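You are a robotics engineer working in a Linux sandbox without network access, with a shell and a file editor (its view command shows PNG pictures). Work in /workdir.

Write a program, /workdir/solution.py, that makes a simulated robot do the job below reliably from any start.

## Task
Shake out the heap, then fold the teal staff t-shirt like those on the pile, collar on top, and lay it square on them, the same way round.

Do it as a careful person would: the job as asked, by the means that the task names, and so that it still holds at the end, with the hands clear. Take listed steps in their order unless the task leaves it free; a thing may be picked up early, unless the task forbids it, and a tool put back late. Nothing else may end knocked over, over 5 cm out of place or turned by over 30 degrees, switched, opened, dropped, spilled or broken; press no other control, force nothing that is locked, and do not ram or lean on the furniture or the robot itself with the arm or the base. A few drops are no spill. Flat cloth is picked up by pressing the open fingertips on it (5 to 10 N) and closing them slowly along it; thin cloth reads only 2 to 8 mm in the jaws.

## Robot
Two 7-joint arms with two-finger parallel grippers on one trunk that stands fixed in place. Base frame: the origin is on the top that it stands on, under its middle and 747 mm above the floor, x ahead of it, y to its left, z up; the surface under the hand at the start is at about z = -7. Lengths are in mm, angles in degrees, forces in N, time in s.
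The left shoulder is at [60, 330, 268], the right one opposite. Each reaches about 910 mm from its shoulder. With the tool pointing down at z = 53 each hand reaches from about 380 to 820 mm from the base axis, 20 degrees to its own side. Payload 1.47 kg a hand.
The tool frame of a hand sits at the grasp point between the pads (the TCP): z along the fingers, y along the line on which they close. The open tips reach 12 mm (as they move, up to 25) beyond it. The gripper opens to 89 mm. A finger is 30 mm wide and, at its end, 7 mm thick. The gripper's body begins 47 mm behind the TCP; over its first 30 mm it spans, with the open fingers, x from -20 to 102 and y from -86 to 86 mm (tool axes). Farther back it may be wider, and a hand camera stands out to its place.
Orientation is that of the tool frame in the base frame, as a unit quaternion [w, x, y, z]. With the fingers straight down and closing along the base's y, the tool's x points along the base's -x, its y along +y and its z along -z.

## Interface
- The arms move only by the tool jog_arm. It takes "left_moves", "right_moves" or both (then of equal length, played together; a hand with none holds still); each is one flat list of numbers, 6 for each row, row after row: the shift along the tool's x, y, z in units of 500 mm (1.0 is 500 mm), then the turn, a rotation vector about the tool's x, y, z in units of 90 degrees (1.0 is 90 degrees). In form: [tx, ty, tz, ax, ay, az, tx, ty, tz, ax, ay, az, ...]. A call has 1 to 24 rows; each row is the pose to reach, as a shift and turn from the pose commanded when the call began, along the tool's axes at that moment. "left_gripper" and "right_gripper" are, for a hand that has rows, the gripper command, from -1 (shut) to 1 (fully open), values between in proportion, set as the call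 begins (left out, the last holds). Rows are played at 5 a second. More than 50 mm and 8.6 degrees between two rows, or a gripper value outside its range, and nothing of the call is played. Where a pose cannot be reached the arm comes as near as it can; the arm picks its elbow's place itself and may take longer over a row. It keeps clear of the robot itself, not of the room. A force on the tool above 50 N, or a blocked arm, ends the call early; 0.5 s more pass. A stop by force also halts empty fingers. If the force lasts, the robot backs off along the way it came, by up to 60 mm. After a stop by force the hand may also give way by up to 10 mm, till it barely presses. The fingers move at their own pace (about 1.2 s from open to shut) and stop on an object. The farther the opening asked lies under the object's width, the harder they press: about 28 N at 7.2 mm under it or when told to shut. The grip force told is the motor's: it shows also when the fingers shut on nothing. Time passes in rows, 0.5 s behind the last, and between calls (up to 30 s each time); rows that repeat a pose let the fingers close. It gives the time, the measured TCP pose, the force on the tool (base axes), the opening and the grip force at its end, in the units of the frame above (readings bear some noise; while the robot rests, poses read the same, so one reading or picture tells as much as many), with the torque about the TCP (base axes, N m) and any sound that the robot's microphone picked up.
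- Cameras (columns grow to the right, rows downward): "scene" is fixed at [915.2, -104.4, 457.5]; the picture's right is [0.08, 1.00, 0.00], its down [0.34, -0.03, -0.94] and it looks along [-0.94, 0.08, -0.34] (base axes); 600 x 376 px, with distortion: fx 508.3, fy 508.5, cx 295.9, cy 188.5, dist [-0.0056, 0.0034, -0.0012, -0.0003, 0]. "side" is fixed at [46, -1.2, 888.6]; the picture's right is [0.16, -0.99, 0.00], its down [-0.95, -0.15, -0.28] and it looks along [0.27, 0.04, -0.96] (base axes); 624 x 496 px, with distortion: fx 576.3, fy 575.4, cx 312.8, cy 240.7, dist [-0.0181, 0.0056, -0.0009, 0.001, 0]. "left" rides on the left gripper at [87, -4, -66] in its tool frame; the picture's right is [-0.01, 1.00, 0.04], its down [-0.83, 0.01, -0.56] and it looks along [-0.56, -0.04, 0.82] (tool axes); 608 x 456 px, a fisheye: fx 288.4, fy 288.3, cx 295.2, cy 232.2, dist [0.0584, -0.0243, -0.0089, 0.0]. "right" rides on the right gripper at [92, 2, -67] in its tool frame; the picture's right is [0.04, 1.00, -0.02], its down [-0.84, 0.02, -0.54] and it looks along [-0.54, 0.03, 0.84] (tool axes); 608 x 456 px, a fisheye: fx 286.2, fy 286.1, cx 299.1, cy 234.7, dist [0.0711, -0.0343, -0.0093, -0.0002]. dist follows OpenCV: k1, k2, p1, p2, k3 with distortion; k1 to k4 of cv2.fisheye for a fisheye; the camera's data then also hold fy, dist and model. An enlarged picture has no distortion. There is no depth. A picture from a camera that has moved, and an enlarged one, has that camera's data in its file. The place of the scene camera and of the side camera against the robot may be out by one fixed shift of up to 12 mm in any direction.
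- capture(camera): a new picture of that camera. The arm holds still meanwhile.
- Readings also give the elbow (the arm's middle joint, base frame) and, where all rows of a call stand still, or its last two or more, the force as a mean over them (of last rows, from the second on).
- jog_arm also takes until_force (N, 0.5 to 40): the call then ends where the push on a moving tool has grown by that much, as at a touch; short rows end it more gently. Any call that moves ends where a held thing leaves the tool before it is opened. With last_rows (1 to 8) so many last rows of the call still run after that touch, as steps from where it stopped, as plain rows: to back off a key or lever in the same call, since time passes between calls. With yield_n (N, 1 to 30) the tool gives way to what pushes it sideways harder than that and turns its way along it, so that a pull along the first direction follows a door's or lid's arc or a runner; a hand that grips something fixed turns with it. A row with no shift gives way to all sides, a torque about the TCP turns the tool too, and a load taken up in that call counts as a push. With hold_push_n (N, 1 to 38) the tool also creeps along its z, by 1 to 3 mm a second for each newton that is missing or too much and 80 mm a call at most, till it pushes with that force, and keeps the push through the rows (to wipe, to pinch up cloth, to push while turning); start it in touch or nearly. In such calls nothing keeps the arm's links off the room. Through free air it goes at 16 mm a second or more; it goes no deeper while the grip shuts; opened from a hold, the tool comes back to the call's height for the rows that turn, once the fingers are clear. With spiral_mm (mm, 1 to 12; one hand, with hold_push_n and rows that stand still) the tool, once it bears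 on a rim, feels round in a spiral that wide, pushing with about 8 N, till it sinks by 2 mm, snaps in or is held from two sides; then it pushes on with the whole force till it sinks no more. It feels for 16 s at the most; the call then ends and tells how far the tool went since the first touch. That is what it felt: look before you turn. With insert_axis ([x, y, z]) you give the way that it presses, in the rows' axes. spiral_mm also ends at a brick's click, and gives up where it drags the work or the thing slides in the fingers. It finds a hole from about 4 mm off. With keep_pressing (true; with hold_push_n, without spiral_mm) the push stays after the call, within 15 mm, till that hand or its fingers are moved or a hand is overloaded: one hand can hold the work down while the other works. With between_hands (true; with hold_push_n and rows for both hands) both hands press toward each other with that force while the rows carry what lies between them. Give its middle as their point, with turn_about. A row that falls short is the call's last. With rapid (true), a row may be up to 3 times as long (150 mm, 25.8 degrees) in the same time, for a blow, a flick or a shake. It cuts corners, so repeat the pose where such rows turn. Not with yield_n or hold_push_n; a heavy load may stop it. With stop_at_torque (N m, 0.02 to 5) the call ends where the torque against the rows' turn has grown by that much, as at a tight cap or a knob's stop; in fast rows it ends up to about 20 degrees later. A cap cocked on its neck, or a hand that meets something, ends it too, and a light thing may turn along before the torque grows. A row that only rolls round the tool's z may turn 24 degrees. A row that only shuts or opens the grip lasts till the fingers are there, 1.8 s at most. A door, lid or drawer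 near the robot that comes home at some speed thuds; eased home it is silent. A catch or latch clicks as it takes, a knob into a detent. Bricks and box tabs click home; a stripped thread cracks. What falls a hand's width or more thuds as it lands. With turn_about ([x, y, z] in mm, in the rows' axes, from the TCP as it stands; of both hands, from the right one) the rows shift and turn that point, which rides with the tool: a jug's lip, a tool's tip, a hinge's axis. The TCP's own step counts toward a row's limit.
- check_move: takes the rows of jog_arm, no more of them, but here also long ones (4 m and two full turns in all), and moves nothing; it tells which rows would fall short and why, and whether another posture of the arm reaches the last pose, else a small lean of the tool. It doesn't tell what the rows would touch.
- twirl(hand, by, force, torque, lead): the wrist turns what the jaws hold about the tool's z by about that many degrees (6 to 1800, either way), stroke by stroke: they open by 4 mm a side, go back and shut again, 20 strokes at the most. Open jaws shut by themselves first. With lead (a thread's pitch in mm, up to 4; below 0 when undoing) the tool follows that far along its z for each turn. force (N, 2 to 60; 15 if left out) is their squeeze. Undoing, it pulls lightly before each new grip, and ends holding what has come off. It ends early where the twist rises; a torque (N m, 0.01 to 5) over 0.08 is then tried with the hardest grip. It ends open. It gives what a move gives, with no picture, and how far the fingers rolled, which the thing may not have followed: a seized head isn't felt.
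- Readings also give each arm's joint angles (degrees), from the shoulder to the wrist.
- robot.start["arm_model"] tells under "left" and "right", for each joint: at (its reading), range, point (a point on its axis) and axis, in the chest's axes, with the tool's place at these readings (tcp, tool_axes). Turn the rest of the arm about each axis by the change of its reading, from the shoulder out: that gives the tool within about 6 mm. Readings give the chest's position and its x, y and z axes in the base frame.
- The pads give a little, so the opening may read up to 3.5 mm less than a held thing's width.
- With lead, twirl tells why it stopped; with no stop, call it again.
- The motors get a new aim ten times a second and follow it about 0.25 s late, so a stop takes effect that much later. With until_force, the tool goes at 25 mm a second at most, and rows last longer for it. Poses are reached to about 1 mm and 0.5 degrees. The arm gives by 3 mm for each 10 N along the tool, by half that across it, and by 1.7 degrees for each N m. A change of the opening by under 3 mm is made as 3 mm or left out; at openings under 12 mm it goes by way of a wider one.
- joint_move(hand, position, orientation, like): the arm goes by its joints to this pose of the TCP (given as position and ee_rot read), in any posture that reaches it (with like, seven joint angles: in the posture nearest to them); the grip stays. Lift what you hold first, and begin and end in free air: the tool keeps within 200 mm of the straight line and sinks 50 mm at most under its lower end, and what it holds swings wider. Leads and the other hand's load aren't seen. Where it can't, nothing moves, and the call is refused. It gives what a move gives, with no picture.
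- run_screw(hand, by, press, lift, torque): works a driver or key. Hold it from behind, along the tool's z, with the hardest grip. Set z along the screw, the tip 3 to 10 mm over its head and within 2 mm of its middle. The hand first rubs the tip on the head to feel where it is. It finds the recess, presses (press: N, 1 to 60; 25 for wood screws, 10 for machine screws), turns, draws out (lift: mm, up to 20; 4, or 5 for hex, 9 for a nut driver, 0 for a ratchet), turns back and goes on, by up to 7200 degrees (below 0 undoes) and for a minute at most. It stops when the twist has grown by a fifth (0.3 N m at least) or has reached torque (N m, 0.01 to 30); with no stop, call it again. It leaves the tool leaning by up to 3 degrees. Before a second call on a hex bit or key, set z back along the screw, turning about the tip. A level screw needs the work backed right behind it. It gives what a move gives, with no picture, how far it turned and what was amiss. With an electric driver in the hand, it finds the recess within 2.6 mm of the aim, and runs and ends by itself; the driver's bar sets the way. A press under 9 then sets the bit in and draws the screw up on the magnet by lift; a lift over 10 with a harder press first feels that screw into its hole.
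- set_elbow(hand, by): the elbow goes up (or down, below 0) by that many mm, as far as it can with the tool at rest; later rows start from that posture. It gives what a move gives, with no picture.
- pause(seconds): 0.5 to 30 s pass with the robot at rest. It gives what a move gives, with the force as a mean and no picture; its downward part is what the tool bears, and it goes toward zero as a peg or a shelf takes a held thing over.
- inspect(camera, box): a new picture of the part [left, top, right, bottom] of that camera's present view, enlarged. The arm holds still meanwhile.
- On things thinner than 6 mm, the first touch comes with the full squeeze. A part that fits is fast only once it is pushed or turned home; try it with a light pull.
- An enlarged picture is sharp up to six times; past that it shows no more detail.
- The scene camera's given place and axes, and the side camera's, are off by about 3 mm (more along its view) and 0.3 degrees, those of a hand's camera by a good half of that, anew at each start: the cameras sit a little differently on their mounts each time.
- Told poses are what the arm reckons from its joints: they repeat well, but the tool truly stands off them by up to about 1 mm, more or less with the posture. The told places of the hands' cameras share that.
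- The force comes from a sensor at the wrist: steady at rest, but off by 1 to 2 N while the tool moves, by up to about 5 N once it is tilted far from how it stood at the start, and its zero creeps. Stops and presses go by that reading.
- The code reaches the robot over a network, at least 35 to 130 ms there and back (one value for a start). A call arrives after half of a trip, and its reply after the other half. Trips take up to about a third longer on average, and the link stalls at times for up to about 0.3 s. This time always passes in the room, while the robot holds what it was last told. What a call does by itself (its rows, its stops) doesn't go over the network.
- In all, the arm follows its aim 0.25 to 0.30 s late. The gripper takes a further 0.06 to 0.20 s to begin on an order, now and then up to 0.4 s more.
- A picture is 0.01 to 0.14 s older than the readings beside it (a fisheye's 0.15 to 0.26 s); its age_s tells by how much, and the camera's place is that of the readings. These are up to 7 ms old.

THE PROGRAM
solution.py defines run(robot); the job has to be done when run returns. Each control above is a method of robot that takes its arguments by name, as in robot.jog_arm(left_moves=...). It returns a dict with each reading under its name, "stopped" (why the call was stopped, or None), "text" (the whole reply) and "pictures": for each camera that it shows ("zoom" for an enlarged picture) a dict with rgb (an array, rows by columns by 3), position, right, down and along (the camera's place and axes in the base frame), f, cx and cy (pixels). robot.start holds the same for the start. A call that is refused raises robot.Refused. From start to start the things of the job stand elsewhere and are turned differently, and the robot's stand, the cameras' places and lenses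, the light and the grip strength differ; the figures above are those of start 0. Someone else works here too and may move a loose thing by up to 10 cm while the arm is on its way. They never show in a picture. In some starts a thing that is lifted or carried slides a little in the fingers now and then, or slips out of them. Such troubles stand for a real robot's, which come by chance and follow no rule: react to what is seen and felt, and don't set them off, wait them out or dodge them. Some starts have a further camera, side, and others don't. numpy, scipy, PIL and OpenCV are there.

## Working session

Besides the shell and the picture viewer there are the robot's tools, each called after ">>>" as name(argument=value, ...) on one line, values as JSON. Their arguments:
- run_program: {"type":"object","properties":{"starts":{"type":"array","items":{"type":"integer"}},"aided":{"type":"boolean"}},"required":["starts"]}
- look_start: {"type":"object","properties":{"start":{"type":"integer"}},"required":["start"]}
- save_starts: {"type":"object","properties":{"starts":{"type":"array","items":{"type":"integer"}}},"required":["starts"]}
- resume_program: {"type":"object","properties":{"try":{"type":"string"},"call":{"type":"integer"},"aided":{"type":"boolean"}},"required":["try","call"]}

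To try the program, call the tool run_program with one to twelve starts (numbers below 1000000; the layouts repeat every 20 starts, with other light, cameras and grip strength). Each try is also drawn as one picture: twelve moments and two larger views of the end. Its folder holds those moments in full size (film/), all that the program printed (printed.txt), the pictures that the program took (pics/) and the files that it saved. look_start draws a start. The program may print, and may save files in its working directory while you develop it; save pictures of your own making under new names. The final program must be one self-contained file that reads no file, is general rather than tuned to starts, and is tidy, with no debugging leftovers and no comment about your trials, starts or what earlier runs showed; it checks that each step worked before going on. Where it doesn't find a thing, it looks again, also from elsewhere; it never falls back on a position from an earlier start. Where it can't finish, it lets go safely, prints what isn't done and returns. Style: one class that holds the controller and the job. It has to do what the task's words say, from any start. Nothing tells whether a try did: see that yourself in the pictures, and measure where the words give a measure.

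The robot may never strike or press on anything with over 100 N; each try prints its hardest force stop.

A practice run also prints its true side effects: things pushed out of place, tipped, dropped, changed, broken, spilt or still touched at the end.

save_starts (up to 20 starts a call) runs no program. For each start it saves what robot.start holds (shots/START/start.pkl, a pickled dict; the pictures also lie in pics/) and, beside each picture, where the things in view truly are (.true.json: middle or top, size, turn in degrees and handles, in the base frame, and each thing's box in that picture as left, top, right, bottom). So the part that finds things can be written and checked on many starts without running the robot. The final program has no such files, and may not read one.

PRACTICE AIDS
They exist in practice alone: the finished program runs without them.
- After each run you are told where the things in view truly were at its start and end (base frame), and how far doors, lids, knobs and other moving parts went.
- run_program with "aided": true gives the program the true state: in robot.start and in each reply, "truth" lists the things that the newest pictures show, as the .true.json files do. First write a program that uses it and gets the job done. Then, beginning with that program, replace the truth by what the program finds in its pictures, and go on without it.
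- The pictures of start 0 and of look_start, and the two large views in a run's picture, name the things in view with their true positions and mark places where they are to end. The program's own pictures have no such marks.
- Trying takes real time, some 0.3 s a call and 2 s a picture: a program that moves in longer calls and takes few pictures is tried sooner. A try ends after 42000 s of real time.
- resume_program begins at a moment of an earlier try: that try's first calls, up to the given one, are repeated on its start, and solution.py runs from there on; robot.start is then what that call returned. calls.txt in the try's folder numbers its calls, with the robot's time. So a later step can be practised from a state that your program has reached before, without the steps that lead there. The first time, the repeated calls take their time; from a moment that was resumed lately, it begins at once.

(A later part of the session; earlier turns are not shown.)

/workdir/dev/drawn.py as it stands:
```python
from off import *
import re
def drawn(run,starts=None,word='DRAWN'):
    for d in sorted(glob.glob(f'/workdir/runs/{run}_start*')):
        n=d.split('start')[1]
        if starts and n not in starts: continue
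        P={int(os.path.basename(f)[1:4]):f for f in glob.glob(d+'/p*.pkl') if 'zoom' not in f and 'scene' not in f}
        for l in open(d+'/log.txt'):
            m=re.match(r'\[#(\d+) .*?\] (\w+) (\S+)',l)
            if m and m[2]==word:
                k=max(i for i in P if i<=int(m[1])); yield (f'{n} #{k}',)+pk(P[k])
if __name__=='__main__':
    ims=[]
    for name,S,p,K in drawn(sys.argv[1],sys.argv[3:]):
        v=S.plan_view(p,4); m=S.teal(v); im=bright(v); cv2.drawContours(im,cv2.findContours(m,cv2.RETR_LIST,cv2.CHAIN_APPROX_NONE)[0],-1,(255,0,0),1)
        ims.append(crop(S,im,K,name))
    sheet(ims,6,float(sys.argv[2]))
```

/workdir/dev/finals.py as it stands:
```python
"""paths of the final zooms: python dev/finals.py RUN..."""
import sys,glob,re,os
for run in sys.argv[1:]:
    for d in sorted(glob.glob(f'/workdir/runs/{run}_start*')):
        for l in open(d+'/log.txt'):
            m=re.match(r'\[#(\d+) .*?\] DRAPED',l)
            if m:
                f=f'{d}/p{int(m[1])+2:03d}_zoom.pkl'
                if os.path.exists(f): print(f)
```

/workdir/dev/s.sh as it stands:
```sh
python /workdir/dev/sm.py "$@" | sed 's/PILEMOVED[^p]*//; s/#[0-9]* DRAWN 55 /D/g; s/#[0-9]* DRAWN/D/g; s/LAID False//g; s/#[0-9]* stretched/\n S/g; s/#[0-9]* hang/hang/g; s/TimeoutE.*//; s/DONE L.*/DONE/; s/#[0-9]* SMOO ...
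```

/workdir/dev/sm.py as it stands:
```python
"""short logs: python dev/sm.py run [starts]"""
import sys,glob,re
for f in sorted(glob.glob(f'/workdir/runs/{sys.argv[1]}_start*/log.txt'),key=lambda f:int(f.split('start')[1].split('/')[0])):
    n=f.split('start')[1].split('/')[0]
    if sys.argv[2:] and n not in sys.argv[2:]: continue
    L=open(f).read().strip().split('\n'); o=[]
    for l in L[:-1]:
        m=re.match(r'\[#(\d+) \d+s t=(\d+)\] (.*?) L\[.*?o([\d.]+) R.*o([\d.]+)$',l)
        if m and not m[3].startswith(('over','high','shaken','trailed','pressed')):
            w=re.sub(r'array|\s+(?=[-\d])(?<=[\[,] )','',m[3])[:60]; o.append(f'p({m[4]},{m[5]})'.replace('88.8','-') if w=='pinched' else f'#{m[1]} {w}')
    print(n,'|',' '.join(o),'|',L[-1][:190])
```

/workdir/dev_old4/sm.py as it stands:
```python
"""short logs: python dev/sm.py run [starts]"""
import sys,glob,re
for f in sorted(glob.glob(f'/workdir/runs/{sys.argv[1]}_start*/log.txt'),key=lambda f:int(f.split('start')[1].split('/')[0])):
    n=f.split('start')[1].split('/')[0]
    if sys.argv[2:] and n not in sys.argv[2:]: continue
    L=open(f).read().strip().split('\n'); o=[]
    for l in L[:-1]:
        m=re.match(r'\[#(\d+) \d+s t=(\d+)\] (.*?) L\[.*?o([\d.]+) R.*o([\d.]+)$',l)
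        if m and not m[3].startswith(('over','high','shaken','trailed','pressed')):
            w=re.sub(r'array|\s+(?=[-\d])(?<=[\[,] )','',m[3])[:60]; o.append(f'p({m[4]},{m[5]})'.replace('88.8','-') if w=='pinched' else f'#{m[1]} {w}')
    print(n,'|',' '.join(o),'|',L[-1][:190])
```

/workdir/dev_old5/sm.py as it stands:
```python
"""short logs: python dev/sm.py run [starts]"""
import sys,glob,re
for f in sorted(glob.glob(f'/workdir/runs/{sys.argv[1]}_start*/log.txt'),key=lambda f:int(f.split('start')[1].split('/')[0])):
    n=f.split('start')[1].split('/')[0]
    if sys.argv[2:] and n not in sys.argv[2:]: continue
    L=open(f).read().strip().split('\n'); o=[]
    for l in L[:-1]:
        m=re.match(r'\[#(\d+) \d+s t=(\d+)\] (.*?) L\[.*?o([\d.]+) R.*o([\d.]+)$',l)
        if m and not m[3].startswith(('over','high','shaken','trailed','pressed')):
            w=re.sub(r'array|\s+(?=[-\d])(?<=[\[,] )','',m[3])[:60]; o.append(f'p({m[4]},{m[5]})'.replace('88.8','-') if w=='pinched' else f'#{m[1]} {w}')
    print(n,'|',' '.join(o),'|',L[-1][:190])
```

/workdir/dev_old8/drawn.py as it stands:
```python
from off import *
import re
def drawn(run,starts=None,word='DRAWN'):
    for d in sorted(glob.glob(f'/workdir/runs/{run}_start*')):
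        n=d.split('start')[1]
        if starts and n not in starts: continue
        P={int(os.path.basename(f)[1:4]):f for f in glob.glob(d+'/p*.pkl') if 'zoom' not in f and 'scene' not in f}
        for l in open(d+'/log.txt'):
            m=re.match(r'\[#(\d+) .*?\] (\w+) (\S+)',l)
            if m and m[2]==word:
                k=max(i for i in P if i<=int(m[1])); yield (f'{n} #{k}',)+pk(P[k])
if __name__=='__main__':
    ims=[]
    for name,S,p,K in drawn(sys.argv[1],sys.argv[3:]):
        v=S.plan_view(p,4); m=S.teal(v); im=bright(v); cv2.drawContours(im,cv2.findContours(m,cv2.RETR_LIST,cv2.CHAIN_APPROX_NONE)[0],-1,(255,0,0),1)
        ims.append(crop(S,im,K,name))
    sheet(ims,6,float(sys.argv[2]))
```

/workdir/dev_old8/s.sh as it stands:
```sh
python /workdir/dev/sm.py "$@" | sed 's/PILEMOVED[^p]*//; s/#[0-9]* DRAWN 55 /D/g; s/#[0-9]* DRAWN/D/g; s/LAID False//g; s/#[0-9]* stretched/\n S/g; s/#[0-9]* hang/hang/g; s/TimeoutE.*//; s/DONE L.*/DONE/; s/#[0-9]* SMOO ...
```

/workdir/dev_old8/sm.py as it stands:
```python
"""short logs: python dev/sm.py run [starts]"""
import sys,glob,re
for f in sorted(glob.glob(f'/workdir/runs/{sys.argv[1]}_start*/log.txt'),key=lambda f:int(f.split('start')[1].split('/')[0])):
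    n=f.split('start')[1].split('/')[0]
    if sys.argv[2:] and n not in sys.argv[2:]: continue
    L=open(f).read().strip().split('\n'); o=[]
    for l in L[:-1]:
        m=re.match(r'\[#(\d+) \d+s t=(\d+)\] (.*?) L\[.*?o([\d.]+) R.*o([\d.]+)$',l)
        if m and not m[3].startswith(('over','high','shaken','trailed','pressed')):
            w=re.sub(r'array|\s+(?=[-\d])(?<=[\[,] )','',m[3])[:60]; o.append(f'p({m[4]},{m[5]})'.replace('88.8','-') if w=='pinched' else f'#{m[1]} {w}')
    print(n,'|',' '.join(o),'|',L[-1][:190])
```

>>> run_program(starts=[140,141,143,144,145,149,150,151,154,156,158,159], aided=true)

```text
start 140: the program ran to its end; ended at 274 s after 135 calls; force stops 0; side effects: none; picture: runs/021_start140/film.png
truly, at the start (base frame, mm): teal staff t-shirt middle [278.0, -43.0, 32.0], its own corners (two of the hem, then the upper outer ends) [[282.0, 49.0, -5.0], [319.0, -49.0, -5.0], [163.0, 23.0, 7.0], [355.0, 30.0, -6.0]], the middle of its top edge [271.0, -162.0, -2.0], 13% lying open; folded teal t-shirt middle [374.0, -372.0, 29.0]; folded teal t-shirt middle [379.0, -379.0, 11.0]; shirt board middle [378.0, -377.0, -3.0], turned 76.0 degrees
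truly, at the end (base frame, mm): teal staff t-shirt middle [397.0, -376.0, 53.0], its own corners (two of the hem, then the upper outer ends) [[247.0, -385.0, 44.0], [271.0, -307.0, 50.0], [357.0, -422.0, 47.0], [365.0, -309.0, 39.0]], the middle of its top edge [244.0, -351.0, 57.0], 24% lying open
The shirt lies folded on the pile.

start 141: the program ran to its end; ended at 222 s after 110 calls; force stops 0; side effects: none; picture: runs/021_start141/film.png
truly, at the start (base frame, mm): teal staff t-shirt middle [302.0, 123.0, 33.0], its own corners (two of the hem, then the upper outer ends) [[229.0, 224.0, -2.0], [227.0, 165.0, 18.0], [182.0, 204.0, 6.0], [370.0, 174.0, -6.0]], the middle of its top edge [260.0, 6.0, -2.0], 14% lying open; folded teal t-shirt middle [345.0, -284.0, 29.0]; folded teal t-shirt middle [352.0, -290.0, 10.0]; shirt board middle [350.0, -288.0, -3.0], turned 89.0 degrees
truly, at the end (base frame, mm): teal staff t-shirt middle [370.0, -291.0, 53.0], its own corners (two of the hem, then the upper outer ends) [[245.0, -287.0, 41.0], [223.0, -252.0, 41.0], [316.0, -359.0, 63.0], [329.0, -274.0, 40.0]], the middle of its top edge [196.0, -282.0, 41.0], 26% lying open
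The shirt lies folded on the pile.

start 143: the program ran to its end; ended at 313 s after 164 calls; force stops 0; side effects: none; picture: runs/021_start143/film.png
truly, at the start (base frame, mm): teal staff t-shirt middle [299.0, 49.0, 32.0], its own corners (two of the hem, then the upper outer ends) [[298.0, 99.0, -6.0], [312.0, -7.0, -6.0], [167.0, 128.0, -6.0], [362.0, 66.0, -6.0]], the middle of its top edge [191.0, 17.0, -6.0], 14% lying open; folded teal t-shirt middle [333.0, -317.0, 29.0]; folded teal t-shirt middle [339.0, -323.0, 10.0]; shirt board middle [337.0, -321.0, -3.0], turned 88.0 degrees
truly, at the end (base frame, mm): teal staff t-shirt middle [348.0, -316.0, 52.0], its own corners (two of the hem, then the upper outer ends) [[190.0, -327.0, 42.0], [227.0, -301.0, 51.0], [304.0, -345.0, 49.0], [288.0, -272.0, 42.0]], the middle of its top edge [173.0, -316.0, 44.0], 26% lying open
The shirt lies folded on the pile.

start 144: the program ran to its end; ended at 441 s after 211 calls; force stops 0; side effects: staff tee is still touched; picture: runs/021_start144/film.png
truly, at the start (base frame, mm): teal staff t-shirt middle [300.0, 123.0, 35.0], its own corners (two of the hem, then the upper outer ends) [[297.0, 217.0, -5.0], [318.0, 111.0, -7.0], [179.0, 209.0, 3.0], [363.0, 189.0, -8.0]], the middle of its top edge [263.0, 15.0, -4.0], 12% lying open; folded teal t-shirt middle [337.0, -216.0, 27.0]; folded teal t-shirt middle [343.0, -222.0, 8.0]; shirt board middle [341.0, -220.0, -5.0], turned 88.0 degrees
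truly, at the end (base frame, mm): teal staff t-shirt middle [392.0, 259.0, 15.0], its own corners (two of the hem, then the upper outer ends) [[443.0, 177.0, -7.0], [516.0, 133.0, -7.0], [478.0, 261.0, 67.0], [322.0, 129.0, 17.0]], the middle of its top edge [378.0, 386.0, 68.0], 26% lying open; folded teal t-shirt middle [337.0, -216.0, 27.0]; shirt board middle [341.0, -220.0, -5.0], turned 88.0 degrees; folded teal t-shirt middle [343.0, -222.0, 8.0]
Setback: the halved shirt didn't stay square.

start 145: the program ran to its end; ended at 286 s after 144 calls; force stops 0; side effects: none; picture: runs/021_start145/film.png
truly, at the start (base frame, mm): teal staff t-shirt middle [263.0, 171.0, 36.0], its own corners (two of the hem, then the upper outer ends) [[272.0, 268.0, 0.0], [310.0, 161.0, 0.0], [159.0, 235.0, 12.0], [352.0, 233.0, -1.0]], the middle of its top edge [261.0, 44.0, 3.0], 14% lying open; folded teal t-shirt middle [356.0, -216.0, 35.0]; folded teal t-shirt middle [362.0, -222.0, 16.0]; shirt board middle [361.0, -220.0, 2.0], turned 84.0 degrees
truly, at the end (base frame, mm): teal staff t-shirt middle [379.0, -226.0, 59.0], its own corners (two of the hem, then the upper outer ends) [[243.0, -243.0, 46.0], [245.0, -181.0, 59.0], [315.0, -293.0, 55.0], [348.0, -196.0, 45.0]], the middle of its top edge [211.0, -202.0, 49.0], 27% lying open
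The shirt lies folded on the pile.

start 149: the program ran to its end; ended at 241 s after 112 calls; force stops 0; side effects: none; picture: runs/021_start149/film.png
truly, at the start (base frame, mm): teal staff t-shirt middle [240.0, -63.0, 42.0], its own corners (two of the hem, then the upper outer ends) [[251.0, -156.0, 2.0], [222.0, -53.0, 0.0], [368.0, -139.0, 10.0], [183.0, -133.0, -1.0]], the middle of its top edge [268.0, 48.0, 3.0], 12% lying open; folded teal t-shirt middle [389.0, -449.0, 34.0]; folded teal t-shirt middle [396.0, -454.0, 15.0]; shirt board middle [394.0, -453.0, 2.0], turned 95.0 degrees
truly, at the end (base frame, mm): teal staff t-shirt middle [404.0, -444.0, 61.0], its own corners (two of the hem, then the upper outer ends) [[261.0, -516.0, 45.0], [278.0, -441.0, 49.0], [344.0, -500.0, 53.0], [346.0, -409.0, 45.0]], the middle of its top edge [237.0, -456.0, 54.0], 26% lying open
The shirt lies folded on the pile.

start 150: the program ran to its end; ended at 463 s after 251 calls; force stops 0; side effects: none; picture: runs/021_start150/film.png
truly, at the start (base frame, mm): teal staff t-shirt middle [298.0, 110.0, 30.0], its own corners (two of the hem, then the upper outer ends) [[295.0, 205.0, -6.0], [236.0, 178.0, -8.0], [174.0, 190.0, 2.0], [360.0, 168.0, -8.0]], the middle of its top edge [258.0, -4.0, -5.0], 14% lying open; folded teal t-shirt middle [345.0, -224.0, 27.0]; folded teal t-shirt middle [350.0, -231.0, 8.0]; shirt board middle [349.0, -229.0, -5.0], turned 78.0 degrees
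truly, at the end (base frame, mm): teal staff t-shirt middle [359.0, -227.0, 50.0], its own corners (two of the hem, then the upper outer ends) [[203.0, -213.0, 38.0], [239.0, -165.0, 41.0], [321.0, -285.0, 45.0], [303.0, -168.0, 46.0]], the middle of its top edge [192.0, -178.0, 38.0], 27% lying open
Setback: the front of the collar doesn't show.
The shirt lies folded on the pile.

start 151: the program ran to its end; ended at 421 s after 227 calls; force stops 0; side effects: none; picture: runs/021_start151/film.png
truly, at the start (base frame, mm): teal staff t-shirt middle [293.0, 133.0, 41.0], its own corners (two of the hem, then the upper outer ends) [[289.0, 227.0, 1.0], [311.0, 122.0, -1.0], [171.0, 217.0, 9.0], [355.0, 199.0, -2.0]], the middle of its top edge [258.0, 25.0, 2.0], 12% lying open; folded teal t-shirt middle [373.0, -242.0, 33.0]; folded teal t-shirt middle [379.0, -248.0, 14.0]
truly, at the end (base frame, mm): teal staff t-shirt middle [380.0, 195.0, 17.0], its own corners (two of the hem, then the upper outer ends) [[450.0, 260.0, 1.0], [426.0, 90.0, 65.0], [586.0, 395.0, 8.0], [186.0, -38.0, 26.0]], the middle of its top edge [329.0, 257.0, 7.0], 31% lying open
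Setback: the halved shirt didn't stay square.

start 154: the program ran to its end; ended at 473 s after 272 calls; force stops 0; side effects: none; picture: runs/021_start154/film.png
truly, at the start (base frame, mm): teal staff t-shirt middle [290.0, 120.0, 31.0], its own corners (two of the hem, then the upper outer ends) [[310.0, 212.0, -7.0], [247.0, 137.0, 10.0], [190.0, 205.0, 2.0], [373.0, 178.0, -8.0]], the middle of its top edge [263.0, 10.0, -5.0], 12% lying open; folded teal t-shirt middle [361.0, -254.0, 27.0]; folded teal t-shirt middle [367.0, -260.0, 8.0]; shirt board middle [365.0, -258.0, -5.0], turned 81.0 degrees
truly, at the end (base frame, mm): teal staff t-shirt middle [373.0, -260.0, 51.0], its own corners (two of the hem, then the upper outer ends) [[219.0, -235.0, 40.0], [249.0, -194.0, 40.0], [345.0, -291.0, 44.0], [328.0, -218.0, 36.0]], the middle of its top edge [207.0, -245.0, 46.0], 26% lying open
The shirt lies folded on the pile.

start 156: the program ran to its end; ended at 241 s after 117 calls; force stops 0; side effects: none; picture: runs/021_start156/film.png
truly, at the start (base frame, mm): teal staff t-shirt middle [283.0, 141.0, 32.0], its own corners (two of the hem, then the upper outer ends) [[266.0, 267.0, -4.0], [192.0, 215.0, -4.0], [154.0, 217.0, 3.0], [341.0, 210.0, -7.0]], the middle of its top edge [251.0, 27.0, -4.0], 13% lying open; folded teal t-shirt middle [350.0, -220.0, 28.0]; folded teal t-shirt middle [358.0, -223.0, 9.0]; shirt board middle [356.0, -222.0, -4.0], turned 110.0 degrees
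truly, at the end (base frame, mm): teal staff t-shirt middle [368.0, -218.0, 51.0], its own corners (two of the hem, then the upper outer ends) [[230.0, -276.0, 39.0], [217.0, -219.0, 39.0], [340.0, -284.0, 51.0], [288.0, -201.0, 39.0]], the middle of its top edge [205.0, -266.0, 39.0], 28% lying open
The shirt lies folded on the pile.

start 158: the program ran to its end; ended at 238 s after 120 calls; force stops 0; side effects: none; picture: runs/021_start158/film.png
truly, at the start (base frame, mm): teal staff t-shirt middle [235.0, 106.0, 36.0], its own corners (two of the hem, then the upper outer ends) [[243.0, 12.0, -4.0], [216.0, 116.0, -6.0], [360.0, 26.0, 4.0], [175.0, 37.0, -6.0]], the middle of its top edge [266.0, 215.0, -3.0], 12% lying open; folded teal t-shirt middle [347.0, -244.0, 29.0]; folded teal t-shirt middle [353.0, -250.0, 10.0]; shirt board middle [351.0, -248.0, -3.0], turned 89.0 degrees
truly, at the end (base frame, mm): teal staff t-shirt middle [376.0, -244.0, 50.0], its own corners (two of the hem, then the upper outer ends) [[247.0, -251.0, 46.0], [226.0, -206.0, 41.0], [313.0, -312.0, 48.0], [332.0, -182.0, 39.0]], the middle of its top edge [199.0, -246.0, 40.0], 27% lying open
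The shirt lies folded on the pile.

start 159: the program ran to its end; ended at 485 s after 238 calls; force stops 0; side effects: none; picture: runs/021_start159/film.png
truly, at the start (base frame, mm): teal staff t-shirt middle [241.0, 3.0, 38.0], its own corners (two of the hem, then the upper outer ends) [[246.0, -90.0, -2.0], [223.0, 14.0, -4.0], [364.0, -80.0, 6.0], [180.0, -64.0, -5.0]], the middle of its top edge [275.0, 112.0, -1.0], 12% lying open; folded teal t-shirt middle [351.0, -296.0, 30.0]; folded teal t-shirt middle [357.0, -302.0, 11.0]; shirt board middle [355.0, -300.0, -2.0], turned 90.0 degrees
truly, at the end (base frame, mm): teal staff t-shirt middle [369.0, -295.0, 54.0], its own corners (two of the hem, then the upper outer ends) [[227.0, -281.0, 42.0], [246.0, -242.0, 41.0], [343.0, -343.0, 53.0], [297.0, -255.0, 41.0]], the middle of its top edge [196.0, -305.0, 42.0], 25% lying open
Setback: the halved shirt didn't stay square.
The shirt lies folded on the pile.
```

```bash
cd /workdir && sh dev/s.sh 021
```

```text
140 | #8 p(6.4,-) hang 568 p(4.0,3.6) hang 769 p(4.8,3.6) 
 S 682 Dz369 [-64. -101.] #51  p(4.8,4.0) 
 S 682 Dz438 [-56. -159.] #76 LAID True p(4.4,4.0) 
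 S 464 D 2 z387 [-18. -54.] #87 COLLAR [589.  78.] true [588.  77.] True #88 SWAP x p(4.4,4.8) 
 S 468 D 2 z387 [-26. -22.] #104 COLLAR [579. 104.] true [575.  99.] False #105 CLOTH 582 p(5.2,4.8) #112 HALVED [322. 467.] SM 0.5/0.60 p(6.4,6.8) #123 TURNED (128,365) #131 DRAPED x SM 0.1/0.61 | [#135 5553s t=273] DONE
141 | #8 p(4.9,88.9) hang 694 p(3.1,6.3) hang 679 p(5.2,4.9) 
 S 674 Dz265 [-78. -72.] #41  p(5.2,4.5) 
 S 583 Dz382 [-62. -136.] #62 LAID True p(3.1,3.5) 
 S 462 D 2 z456 [-14. -23.] #79 COLLAR [586. 297.] true [589. 289.] False #80 CLOTH 656 p(2.4,4.5) #87 HALVED [338. 473.] SM 1.0/0.70 p(6.3,6.3) #98 TURNED (127,356) #106 DRAPED x SM 1.9/0.74 | [#110 5231s t=222] DONE
143 | #8 p(8.3,88.9) hang 465 p(7.3,6.0) hang 755 p(4.7,4.4) 
 S 682 Dz300 [-62.  49.] #48  p(3.9,3.9) 
 S 539 Dz507 [-60. -32.] #75  p(3.6,3.9) 
 S 682 Dz429 [-62. -196.] #100 LAID True p(3.6,3.6) 
 S 471 D 2 z389 [-10. -46.] #111 COLLAR [597. 162.] true [604. 164.] True #112 SWAP x p(3.1,3.9) 
 S 466 D 2 z434 [-12.  82.] #131 COLLAR [590. 181.] true [586. 171.] False #132 CLOTH 636 p(4.4,3.9) #139 HALVED [327. 470.] SM 0.0/0.47 p(7.3,7.5) #151 TURNED (139,367) #160 DRAPED x SM 0.0/0.54 | [#164 6392s t=313] DONE
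144 | #8 p(7.7,-) hang 536 p(6.5,4.8) hang 661 p(5.3,4.3) 
 S 629 Dz265 [-112. -137.] #42  p(5.3,4.3) 
 S 606 Dz377 [-58. -128.] #63 LAID True p(3.6,2.9) 
 S 463 D 2 z449 [-22. -34.] #80 COLLAR [589. 290.] true [585. 290.] True #81 SWAP x p(2.9,4.8) 
 S 479 D 2 z429 [-10.  -7.] #99 COLLAR [594. 307.] true [586. 299.] False #100 CLOTH 634 p(5.5,4.1) #107 HALVED [323. 462.] #116 TURNED None #116 TROUBLE the halved shirt didn't stay square p(6.0,-) hang 565 p(5.5,5.3) hang 680 p(6.5,4.8) 
 S 627 Dz268 [-192.   -4.] #155  p(5.5,4.1) 
 S 480 D 2 z335 [-104.  -65.] #165 COLLAR None true [324. 492.] False Dz335 [-98. -77.] #171  p(4.3,4.1) p(4.3,4.1) 
 S 316 Dz450 [-64. 150.] #199  p(4.1,7.2) p(4.3,7.2) #209 TIMEOUT x | [#211 9309s t=441] Trouble('stopped in row 7 (left hand): the held thing left the tool; the commanded pose is now the measured one') L[449,265,483] F[-0.1,0.6,-0.4] o0.7 R[441,113,28] F[0.2,
145 | #8 p(1.5,-) p(9.2,-) hang 519 p(7.1,2.8) hang 738 p(5.2,2.4) 
 S 682 Dz375 [-60. -95.] #54  p(4.8,4.3) 
 S 659 Dz424 [-78. -181.] #78 LAID True p(5.2,4.1) 
 S 441 D 2 z430 [-12. -46.] #93 COLLAR [592. 292.] true [595. 286.] True #94 SWAP x p(4.1,6.0) 
 S 457 D 2 z423 [-4. -30.] #113 COLLAR [591. 308.] true [593. 297.] False #114 CLOTH 626 p(3.6,4.1) #121 HALVED [320. 457.] SM 3.1/0.79 p(6.9,6.4) #132 TURNED (129,349) #140 DRAPED x SM 1.4/0.77 | [#144 6104s t=286] DONE
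149 | #8 p(6.3,-) hang 747 p(5.9,8.1) hang 716 p(8.5,6.7) 
 S 678 Dz265 [-142.  -28.] #41  p(7.8,4.4) 
 S 529 Dz375 [-60. -116.] #62 LAID True p(6.3,5.2) 
 S 464 D 2 z442 [-16.  76.] #79 COLLAR [580.  70.] true [579.  70.] False #80 CLOTH 635 p(6.3,3.7) #89 HALVED [329. 490.] SM 0.0/0.53 p(7.8,6.7) #100 TURNED (137,362) #108 DRAPED x SM 0.0/0.54 | [#112 5526s t=240] DONE
150 | #8 p(7.6,88.9) hang 489 p(6.5,5.3) hang 716 p(4.2,5.3) 
 S 682 Dz357 [-68.  95.] #51  p(4.2,4.9) 
 S 663 Dz383 [-60. 149.] #75 LAID True p(3.4,4.6) 
 S 386 D 2 z452 [-14. -69.] #94 COLLAR [586. 269.] true [587. 273.] True #95 SWAP x p(4.2,4.6) 
 S 425 D 2 z435 [-12. -19.] #113 COLLAR [589. 307.] true [587. 305.] False #114 CLOTH 637 p(4.6,3.4) #121 HALVED [316. 460.] #130 TURNED None #130 TROUBLE the front of the collar doesn't show p(7.2,88.9) hang 608 p(6.8,3.4) hang 742 p(4.6,3.4) 
 S 682 Dz375 [-56. 151.] #178  p(4.6,3.4) 
 S 682 Dz435 [-90. -180.] #202 LAID True p(3.4,4.6) 
 S 440 D 2 z443 [-6. -35.] #219 COLLAR [597. 279.] true [595. 282.] False #220 CLOTH 651 p(5.7,4.6) #227 HALVED [328. 478.] SM 0.0/0.59 p(7.2,7.6) #239 TURNED (138,361) #247 DRAPED x SM 0.1/0.62 | [#251 9046s t=463] DONE
151 | #8 p(10.1,88.9) hang 504 p(8.6,8.2) hang 620 p(5.9,7.4) hang 766 p(4.7,7.0) 
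 S 667 Dz371 [-64. -74.] #59  p(4.3,5.1) 
 S 559 Dz463 [-58. -15.] #83  p(3.9,4.7) 
 S 682 Dz406 [-62. -157.] #108 LAID True p(3.9,4.3) 
 S 437 D 2 z444 [-10. -51.] #125 COLLAR [589. 267.] true [586. 270.] False #126 CLOTH 646 p(3.9,3.5) #133 HALVED [330. 483.] #140 TURNED None #140 TROUBLE the halved shirt didn't stay square p(6.2,88.9) hang 609 p(5.5,4.7) hang 796 p(3.9,4.3) 
 S 682 Dz370 [-66. 135.] #190  p(3.9,3.9) 
 S 682 Dz435 [-82. 200.] #214 LAID True p(3.9,4.3) #219 TIMEOUT x | [#227 8995s t=421] PUTDOWN x L[450,258,490] F[0.7,0.6,-0.8] o88.9 R[451,-221,489] F[-0.1,-0.2,0.4] o88.9
154 | #8 p(6.8,88.9) hang 514 p(5.2,3.9) hang 742 p(8.8,3.6) 
 S 682 Dz320 [-72. 188.] #45  p(4.4,3.6) 
 S 682 Dz434 [-88. 184.] #69 LAID True p(3.9,4.4) 
 S 447 D 2 z426 [-6. -45.] #86 COLLAR None true [610. 277.] True 
 S 448 D 2 z385 [-4. 93.] #92 COLLAR None true [627. 269.] True Dz483 [-72.  63.] #107  p(5.2,3.6) p(5.2,5.2) 
 S 569 Dz442 [-92. 173.] #140 LAID True p(3.6,3.6) 
 S 462 D 2 z427 [-4. -52.] #157 COLLAR None true [610. 277.] True 
 S 464 D 2 z426 [-4. -54.] #169 COLLAR None true [612. 277.] True Dz478 [-78. -55.] #178  p(3.6,4.7) p(4.7,4.7) 
 S 553 Dz436 [-70. 181.] #204 LAID True p(3.9,5.2) 
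 S 467 D 2 z428 [-4. -48.] #221 COLLAR [606. 276.] true [606. 281.] True #222 SWAP x p(3.9,3.6) 
 S 471 D 2 z431 [-18. -39.] #240 COLLAR [587. 293.] true [587. 284.] False #241 CLOTH 631 p(3.9,3.9) #248 HALVED [310. 475.] SM 0.0/0.47 p(7.3,7.3) #260 TURNED (140,364) #268 DRAPED x SM 0.0/0.59 | [#272 9245s t=473] DONE
156 | #8 p(4.8,-) hang 720 p(4.0,4.4) hang 767 p(6.3,4.0) 
 S 682 Dz318 [-56. -70.] #47  p(5.2,4.4) 
 S 649 Dz422 [-56. -147.] #71 LAID True p(3.6,4.4) 
 S 446 D 2 z446 [-6. -25.] #88 COLLAR [587. 284.] true [586. 287.] False #89 CLOTH 647 p(3.6,5.7) #96 HALVED [328. 485.] SM 0.0/0.57 p(6.3,6.7) #105 TURNED (140,366) #113 DRAPED x SM 0.1/0.66 | [#117 5237s t=241] DONE
158 | #8 p(6.8,88.7) hang 757 p(6.5,7.6) hang 774 p(5.2,6.8) 
 S 682 Dz343 [-60. -144.] #50  p(4.9,4.3) 
 S 682 Dz429 [-58. -174.] #74 LAID True p(6.5,4.0) 
 S 448 D 2 z456 [-10. -43.] #91 COLLAR [582. 243.] true [581. 243.] False #92 CLOTH 651 p(4.3,5.9) #99 HALVED [329. 483.] SM 0.0/0.44 p(6.8,7.2) #108 TURNED (139,360) #116 DRAPED x SM 0.1/0.60 | [#120 5374s t=238] DONE
159 | #8 p(6.4,-) hang 745 p(5.9,8.4) hang 715 p(6.7,5.9) 
 S 682 Dz265 [-128.   23.] #41  p(5.3,3.9) 
 S 516 Dz389 [-68. -115.] #59 LAID True p(3.9,4.8) 
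 S 465 D 2 z447 [-12.  82.] #78 COLLAR [589. 173.] true [592. 175.] True #79 SWAP x p(4.8,3.6) 
 S 475 D 2 z440 [-16. -19.] #101 COLLAR [581. 197.] true [581. 193.] False #102 CLOTH 635 p(6.7,3.6) #109 HALVED [319. 461.] #117 TURNED None #117 TROUBLE the halved shirt didn't stay square p(7.3,-) hang 627 p(4.8,5.3) hang 787 p(3.6,4.5) 
 S 682 Dz377 [-62. 140.] #164  p(4.8,3.9) 
 S 682 Dz441 [-98. -164.] #189 LAID True p(4.5,6.4) 
 S 450 D 2 z432 [-6. -33.] #207 COLLAR [596. 181.] true [596. 181.] False #208 CLOTH 639 p(4.5,3.9) #215 HALVED [331. 473.] SM 0.0/0.49 p(6.7,6.7) #226 TURNED (138,370) #234 DRAPED x SM 0.0/0.54 | [#238 8894s t=485] DONE
```

```bash
cd /workdir && python dev/ext.py 021; python dev/fin.py 4 $(python dev/finals.py 021); cat dev/ext.py dev/fin.py dev/off.py
```

```text
021_start140/ pile far,near,left,right [ 170. -185.  175. -141.] fold minus pile [  0.  12. -40.   3.]
021_start141/ pile far,near,left,right [ 169. -179.  140. -140.] fold minus pile [ 12. -55.   4. -49.]
021_start143/ pile far,near,left,right [ 170. -180.  140. -141.] fold minus pile [  1. -21.   1.   5.]
021_start145/ pile far,near,left,right [ 168. -179.  139. -140.] fold minus pile [ 11.   1.  -3. -17.]
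021_start149/ pile far,near,left,right [ 170. -202.  139. -189.] fold minus pile [  1. -32.  10.   0.]
021_start150/ pile far,near,left,right [ 169. -178.  138. -140.] fold minus pile [  2. -10.   6.  -2.]
021_start154/ pile far,near,left,right [ 168. -177.  138. -139.] fold minus pile [ -1. -13.  -2.  -7.]
021_start156/ pile far,near,left,right [ 170. -234.  141. -189.] fold minus pile [ 2.  0. 11.  0.]
021_start158/ pile far,near,left,right [ 170. -181.  140. -140.] fold minus pile [14.  3.  2. -1.]
021_start159/ pile far,near,left,right [ 168. -178.  139. -139.] fold minus pile [  3. -11.   4.   3.]
s/021_start140/p133_zoom.pkl L,W 338 267 far,near,left(f,m,n),right(f,m,n): pile [ 168 -166  133  135  138 -136 -135 -138] diff [ 0 11 -4 -5 -5  5  1  6] N [-145.  -10.]
s/021_start141/p108_zoom.pkl L,W 336 266 far,near,left(f,m,n),right(f,m,n): pile [ 170 -164  134  134  137 -136 -133 -138] diff [-2  5 -2  1  0  2 -6  4] N [-161.    4.]
s/021_start143/p162_zoom.pkl L,W 339 267 far,near,left(f,m,n),right(f,m,n): pile [ 171 -165  136  135  137 -135 -132 -139] diff [-3 -7 -5 -3  1  2  0  6] N [-169.   -1.]
s/021_start145/p142_zoom.pkl L,W 335 265 far,near,left(f,m,n),right(f,m,n): pile [ 168 -165  134  135  138 -137 -134 -139] diff [  2   9  -3  -6  -5  -1 -16 -11] N [-155.    5.]
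s/021_start149/p110_zoom.pkl L,W 337 267 far,near,left(f,m,n),right(f,m,n): pile [ 168 -166  134  135  137 -133 -134 -143] diff [-1  3  4  7  7  0 -5  8] N [-162.   11.]
s/021_start150/p249_zoom.pkl L,W 336 265 far,near,left(f,m,n),right(f,m,n): pile [ 172 -161  135  136  139 -136 -133 -137] diff [-3 -5 -1 -2  3 -1 -5  7] N [-172.   19.]
s/021_start154/p270_zoom.pkl L,W 334 264 far,near,left(f,m,n),right(f,m,n): pile [ 169 -162  133  133  136 -135 -132 -137] diff [ -3  -3  -4  -5  -6   3 -10  -6] N [-165.  -10.]
s/021_start156/p115_zoom.pkl L,W 338 269 far,near,left(f,m,n),right(f,m,n): pile [ 169 -165  138  137  139 -138 -136 -138] diff [ 0  1 -4  1  6  4 -9 -4] N [-163.    8.]
s/021_start158/p118_zoom.pkl L,W 338 267 far,near,left(f,m,n),right(f,m,n): pile [ 169 -167  135  136  139 -138 -135 -139] diff [ 9  9 -4 -3  0  4 -2  6] N [-162.   -2.]
s/021_start159/p236_zoom.pkl L,W 336 265 far,near,left(f,m,n),right(f,m,n): pile [ 168 -164  134  134  137 -135 -132 -138] diff [ 0  3 -1 -4  3  2  1  6] N [-168.   -4.]
"""extents of finished folds against the pile's (same picture plane): python dev/ext.py RUN..."""
import subprocess
from off import *
for f in subprocess.getoutput('python /workdir/dev/finals.py '+' '.join(sys.argv[1:])).split():
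    S,p,K=pk(f); P=S.pile; ax=S.axes(P['angle']); _,p0,_=pk(sorted(glob.glob(os.path.dirname(f)+'/p*_right.pkl'))[1])
    u,v=np.meshgrid(np.arange(235,-235,-1.),np.arange(175,-190,-1.),indexing='ij'); X=P['middle']+np.dstack([u,v])@ax
    def e(p,z):
        m=S.teal(S.sample(p,np.dstack([X,u*0+z])))>0; return np.array([u[m].max(),u[m].min(),v[m].max(),v[m].min()])
    a,b=e(p0,35),e(p,48); print(f[14:27],'pile far,near,left,right',a,'fold minus pile',b-a)
"""finished packages over the pile's outline: python dev/fin.py cols pkl..."""
from off import *
ims=[]
for f in sys.argv[2:]:
    S,p,K=pk(f); P=S.pile; ax=S.axes(P['angle'])
    u,v=np.meshgrid(np.arange(215,-215,-1.),np.arange(190,-190,-1.),indexing='ij'); X=P['middle']+np.dstack([u,v])@ax
    im=S.sample(p,np.dstack([X,u*0+float(os.environ.get('H',58))])); m=S.teal(im); im=bright(im)
    _,p0,_=pk(sorted(glob.glob(os.environ.get('D',os.path.dirname(f))+'/p*_right.pkl'))[0]); m0=S.teal(S.sample(p0,np.dstack([X,u*0+38])))
    cv2.drawContours(im,cv2.findContours(m0,0,1)[0],-1,(255,0,0),1)
    def ext(m): r=np.nonzero(m[:,110:270].mean(1)>.5)[0]; return [215-r[0],215-r[-1]]+[190-np.nonzero(m[k])[0][j] for j in(0,-1) for k in(95,215,335)]
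    n=(K[4,:2]-P['middle'])@ax.T if K is not None else np.zeros(2); cv2.circle(im,(int(190-n[1]),int(215-n[0])),2,(255,255,0),-1)
    print(f[-28:],'L,W',round(P['length']),round(P['width']),'far,near,left(f,m,n),right(f,m,n): pile',np.array(ext(m0)),'diff',np.array(ext(m))-ext(m0),'N',n.round())
    cv2.putText(im,f[-28:-4],(2,12),0,.45,(255,0,0)); ims.append(im)
sheet(ims,int(sys.argv[1]),float(os.environ.get('K',1)))
"""offline use of the class: S=get(); S,p,K=pk(path)"""
import sys,os,pickle,runpy,glob,numpy as np,cv2,json
sys.path.insert(0,'/workdir/dev')
os.makedirs('/tmp/mock',exist_ok=True); _d=os.getcwd(); os.chdir('/tmp/mock'); G={}; exec(compile(open('/workdir/solution.py').read(),'/workdir/solution.py','exec'),G); os.chdir(_d)
np.set_printoptions(precision=1,suppress=True,linewidth=200)
class R: 
    Refused=Exception
    start=pickle.load(open('/workdir/shots/0/start.pkl','rb'))
def get(): return G['ShirtFolder'](R)
def load(path):
    p={k:np.array(v) if isinstance(v,list) else v for k,v in json.load(open(path[:-4]+'.json')).items()}; p['rgb']=cv2.imread(path)[...,::-1].copy(); return p
def pk(path):
    d=pickle.load(open(path,'rb')); S=get(); S.__dict__.update(d['state']); p=d['pic']; p['rgb']=cv2.imdecode(p['rgb'],1); return S,p,d['K']
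def cell(P): return tuple(int(round(v)) for v in ((np.array(P)[:2]-G['MAP_ORIGIN'])/G['CELL'])[::-1])
def bright(im,g=.7): return (255*(im/255.)**g).astype(np.uint8)
def crop(S,im,K=None,title='',y0=None,w=880):
    y1=S.side+40 if y0 is None else y0+w; c1=min(800,cell([0,y1])[0]); o=im[50:345,c1-w//2:c1][::-1,::-1].copy()
    if K is not None:
        for k,n in zip(K,'HhSsN'):
            c=cell(k); cv2.circle(o,(c1-1-c[0],344-c[1]),1,(255,0,0),-1); cv2.putText(o,n,(c1-c[0]+2,344-c[1]),0,.35,(255,255,0))
    cv2.putText(o,title,(2,11),0,.4,(255,255,255)); return o
def sheet(ims,cols,k=1):
    ims=list(ims)
    while len(ims)%cols: ims.append(ims[0]*0)
    o=np.vstack([np.hstack(ims[i:i+cols]) for i in range(0,len(ims),cols)])[...,::-1]
    cv2.imwrite('/workdir/v/a.jpg',cv2.resize(o,None,fx=k,fy=k,interpolation=cv2.INTER_AREA if k<1 else cv2.INTER_CUBIC))
```

View /workdir/v/a.jpg

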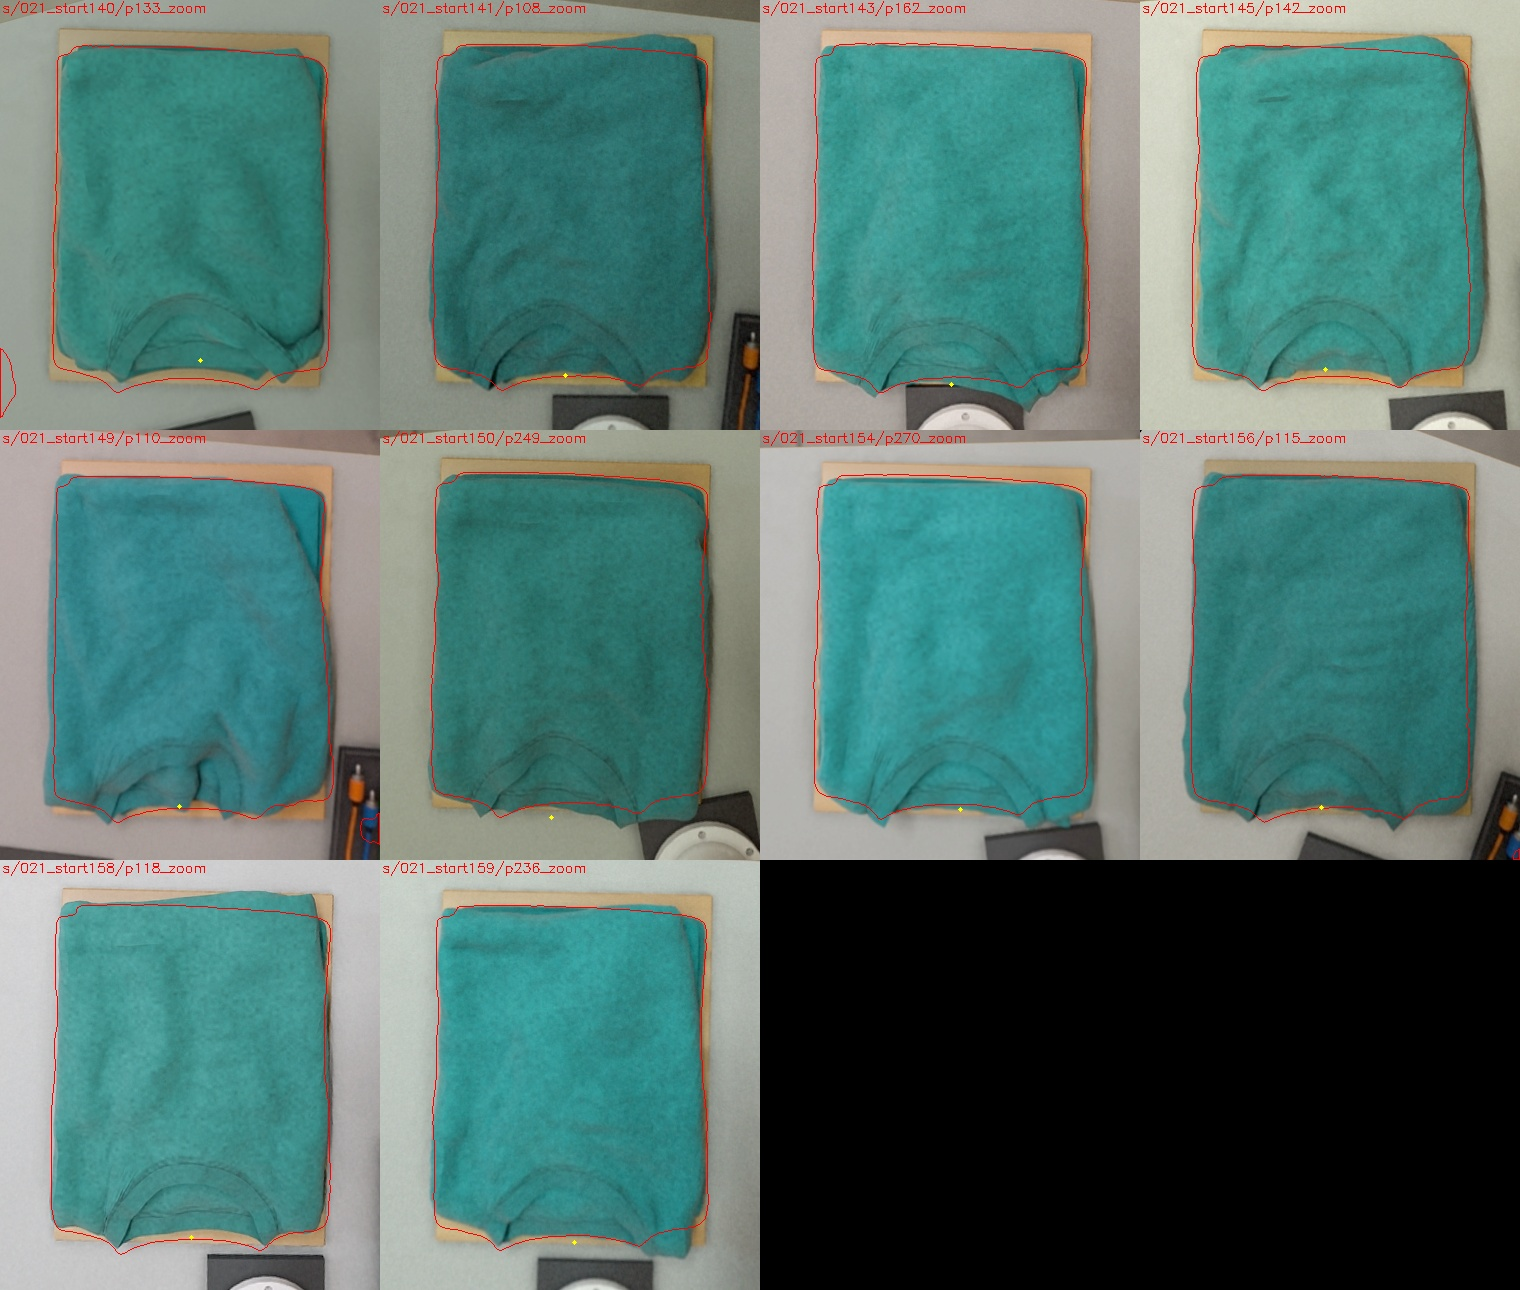

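```bash
cd /workdir && cat dev/ht.py; python dev/ht.py 021 0.9
```

```text
"""collar lay, halved and turned views side by side: python dev/ht.py RUN scale [starts]"""
from drawn import *
ims=[]; run=sys.argv[1]
for (name,S,p,K),(n2,S2,p2,K2) in zip(drawn(run,sys.argv[3:],'HALVED'),drawn(run,sys.argv[3:],'TURNED')):
    ims.append(crop(S,bright(S.plan_view(p,14)),K,name,y0=S.inner-40,w=760))
    ims.append(crop(S2,bright(S2.plan_view(p2,14)),K2,n2,y0=S.inner-220,w=760))
    if K is not None:
        o=np.argsort(-K[:2,1]); print(name,'halved hem rel neck',(K[o,:2]-K[4,:2]).round().tolist(),'turned',((K2[o,:2]-K2[4,:2])@S.axes(-20).T).round().tolist())
sheet(ims,4,float(sys.argv[2]))
140 #109 halved hem rel neck [[-14.0, 229.0], [-30.0, -226.0]] turned [[48.0, 208.0], [37.0, -222.0]]
141 #84 halved hem rel neck [[-28.0, 232.0], [-19.0, -225.0]] turned [[51.0, 219.0], [90.0, -223.0]]
143 #136 halved hem rel neck [[-41.0, 233.0], [-27.0, -226.0]] turned [[40.0, 229.0], [64.0, -210.0]]
144 #104 halved hem rel neck [[5.0, 234.0], [-7.0, -225.0]] turned [[93.0, 208.0], [39.0, -248.0]]
145 #118 halved hem rel neck [[-19.0, 240.0], [5.0, -218.0]] turned [[92.0, 204.0], [63.0, -228.0]]
149 #86 halved hem rel neck [[-11.0, 242.0], [-4.0, -232.0]] turned [[70.0, 240.0], [92.0, -226.0]]
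150 #118 halved hem rel neck [[-13.0, 226.0], [-24.0, -216.0]] turned [[42.0, 156.0], [30.0, -254.0]]
150 #224 halved hem rel neck [[-7.0, 236.0], [-5.0, -237.0]] turned [[52.0, 151.0], [47.0, -239.0]]
151 #130 halved hem rel neck [[-10.0, 239.0], [1.0, -239.0]] turned [[103.0, 210.0], [56.0, -248.0]]
154 #245 halved hem rel neck [[-16.0, 223.0], [-35.0, -222.0]] turned [[74.0, 152.0], [48.0, -221.0]]
156 #93 halved hem rel neck [[-14.0, 238.0], [6.0, -244.0]] turned [[72.0, 223.0], [38.0, -245.0]]
158 #96 halved hem rel neck [[-12.0, 238.0], [4.0, -238.0]] turned [[29.0, 229.0], [42.0, -222.0]]
159 #106 halved hem rel neck [[-28.0, 248.0], [-38.0, -229.0]] turned [[22.0, 183.0], [52.0, -277.0]]
159 #212 halved hem rel neck [[-8.0, 236.0], [2.0, -240.0]] turned [[55.0, 186.0], [55.0, -250.0]]
```

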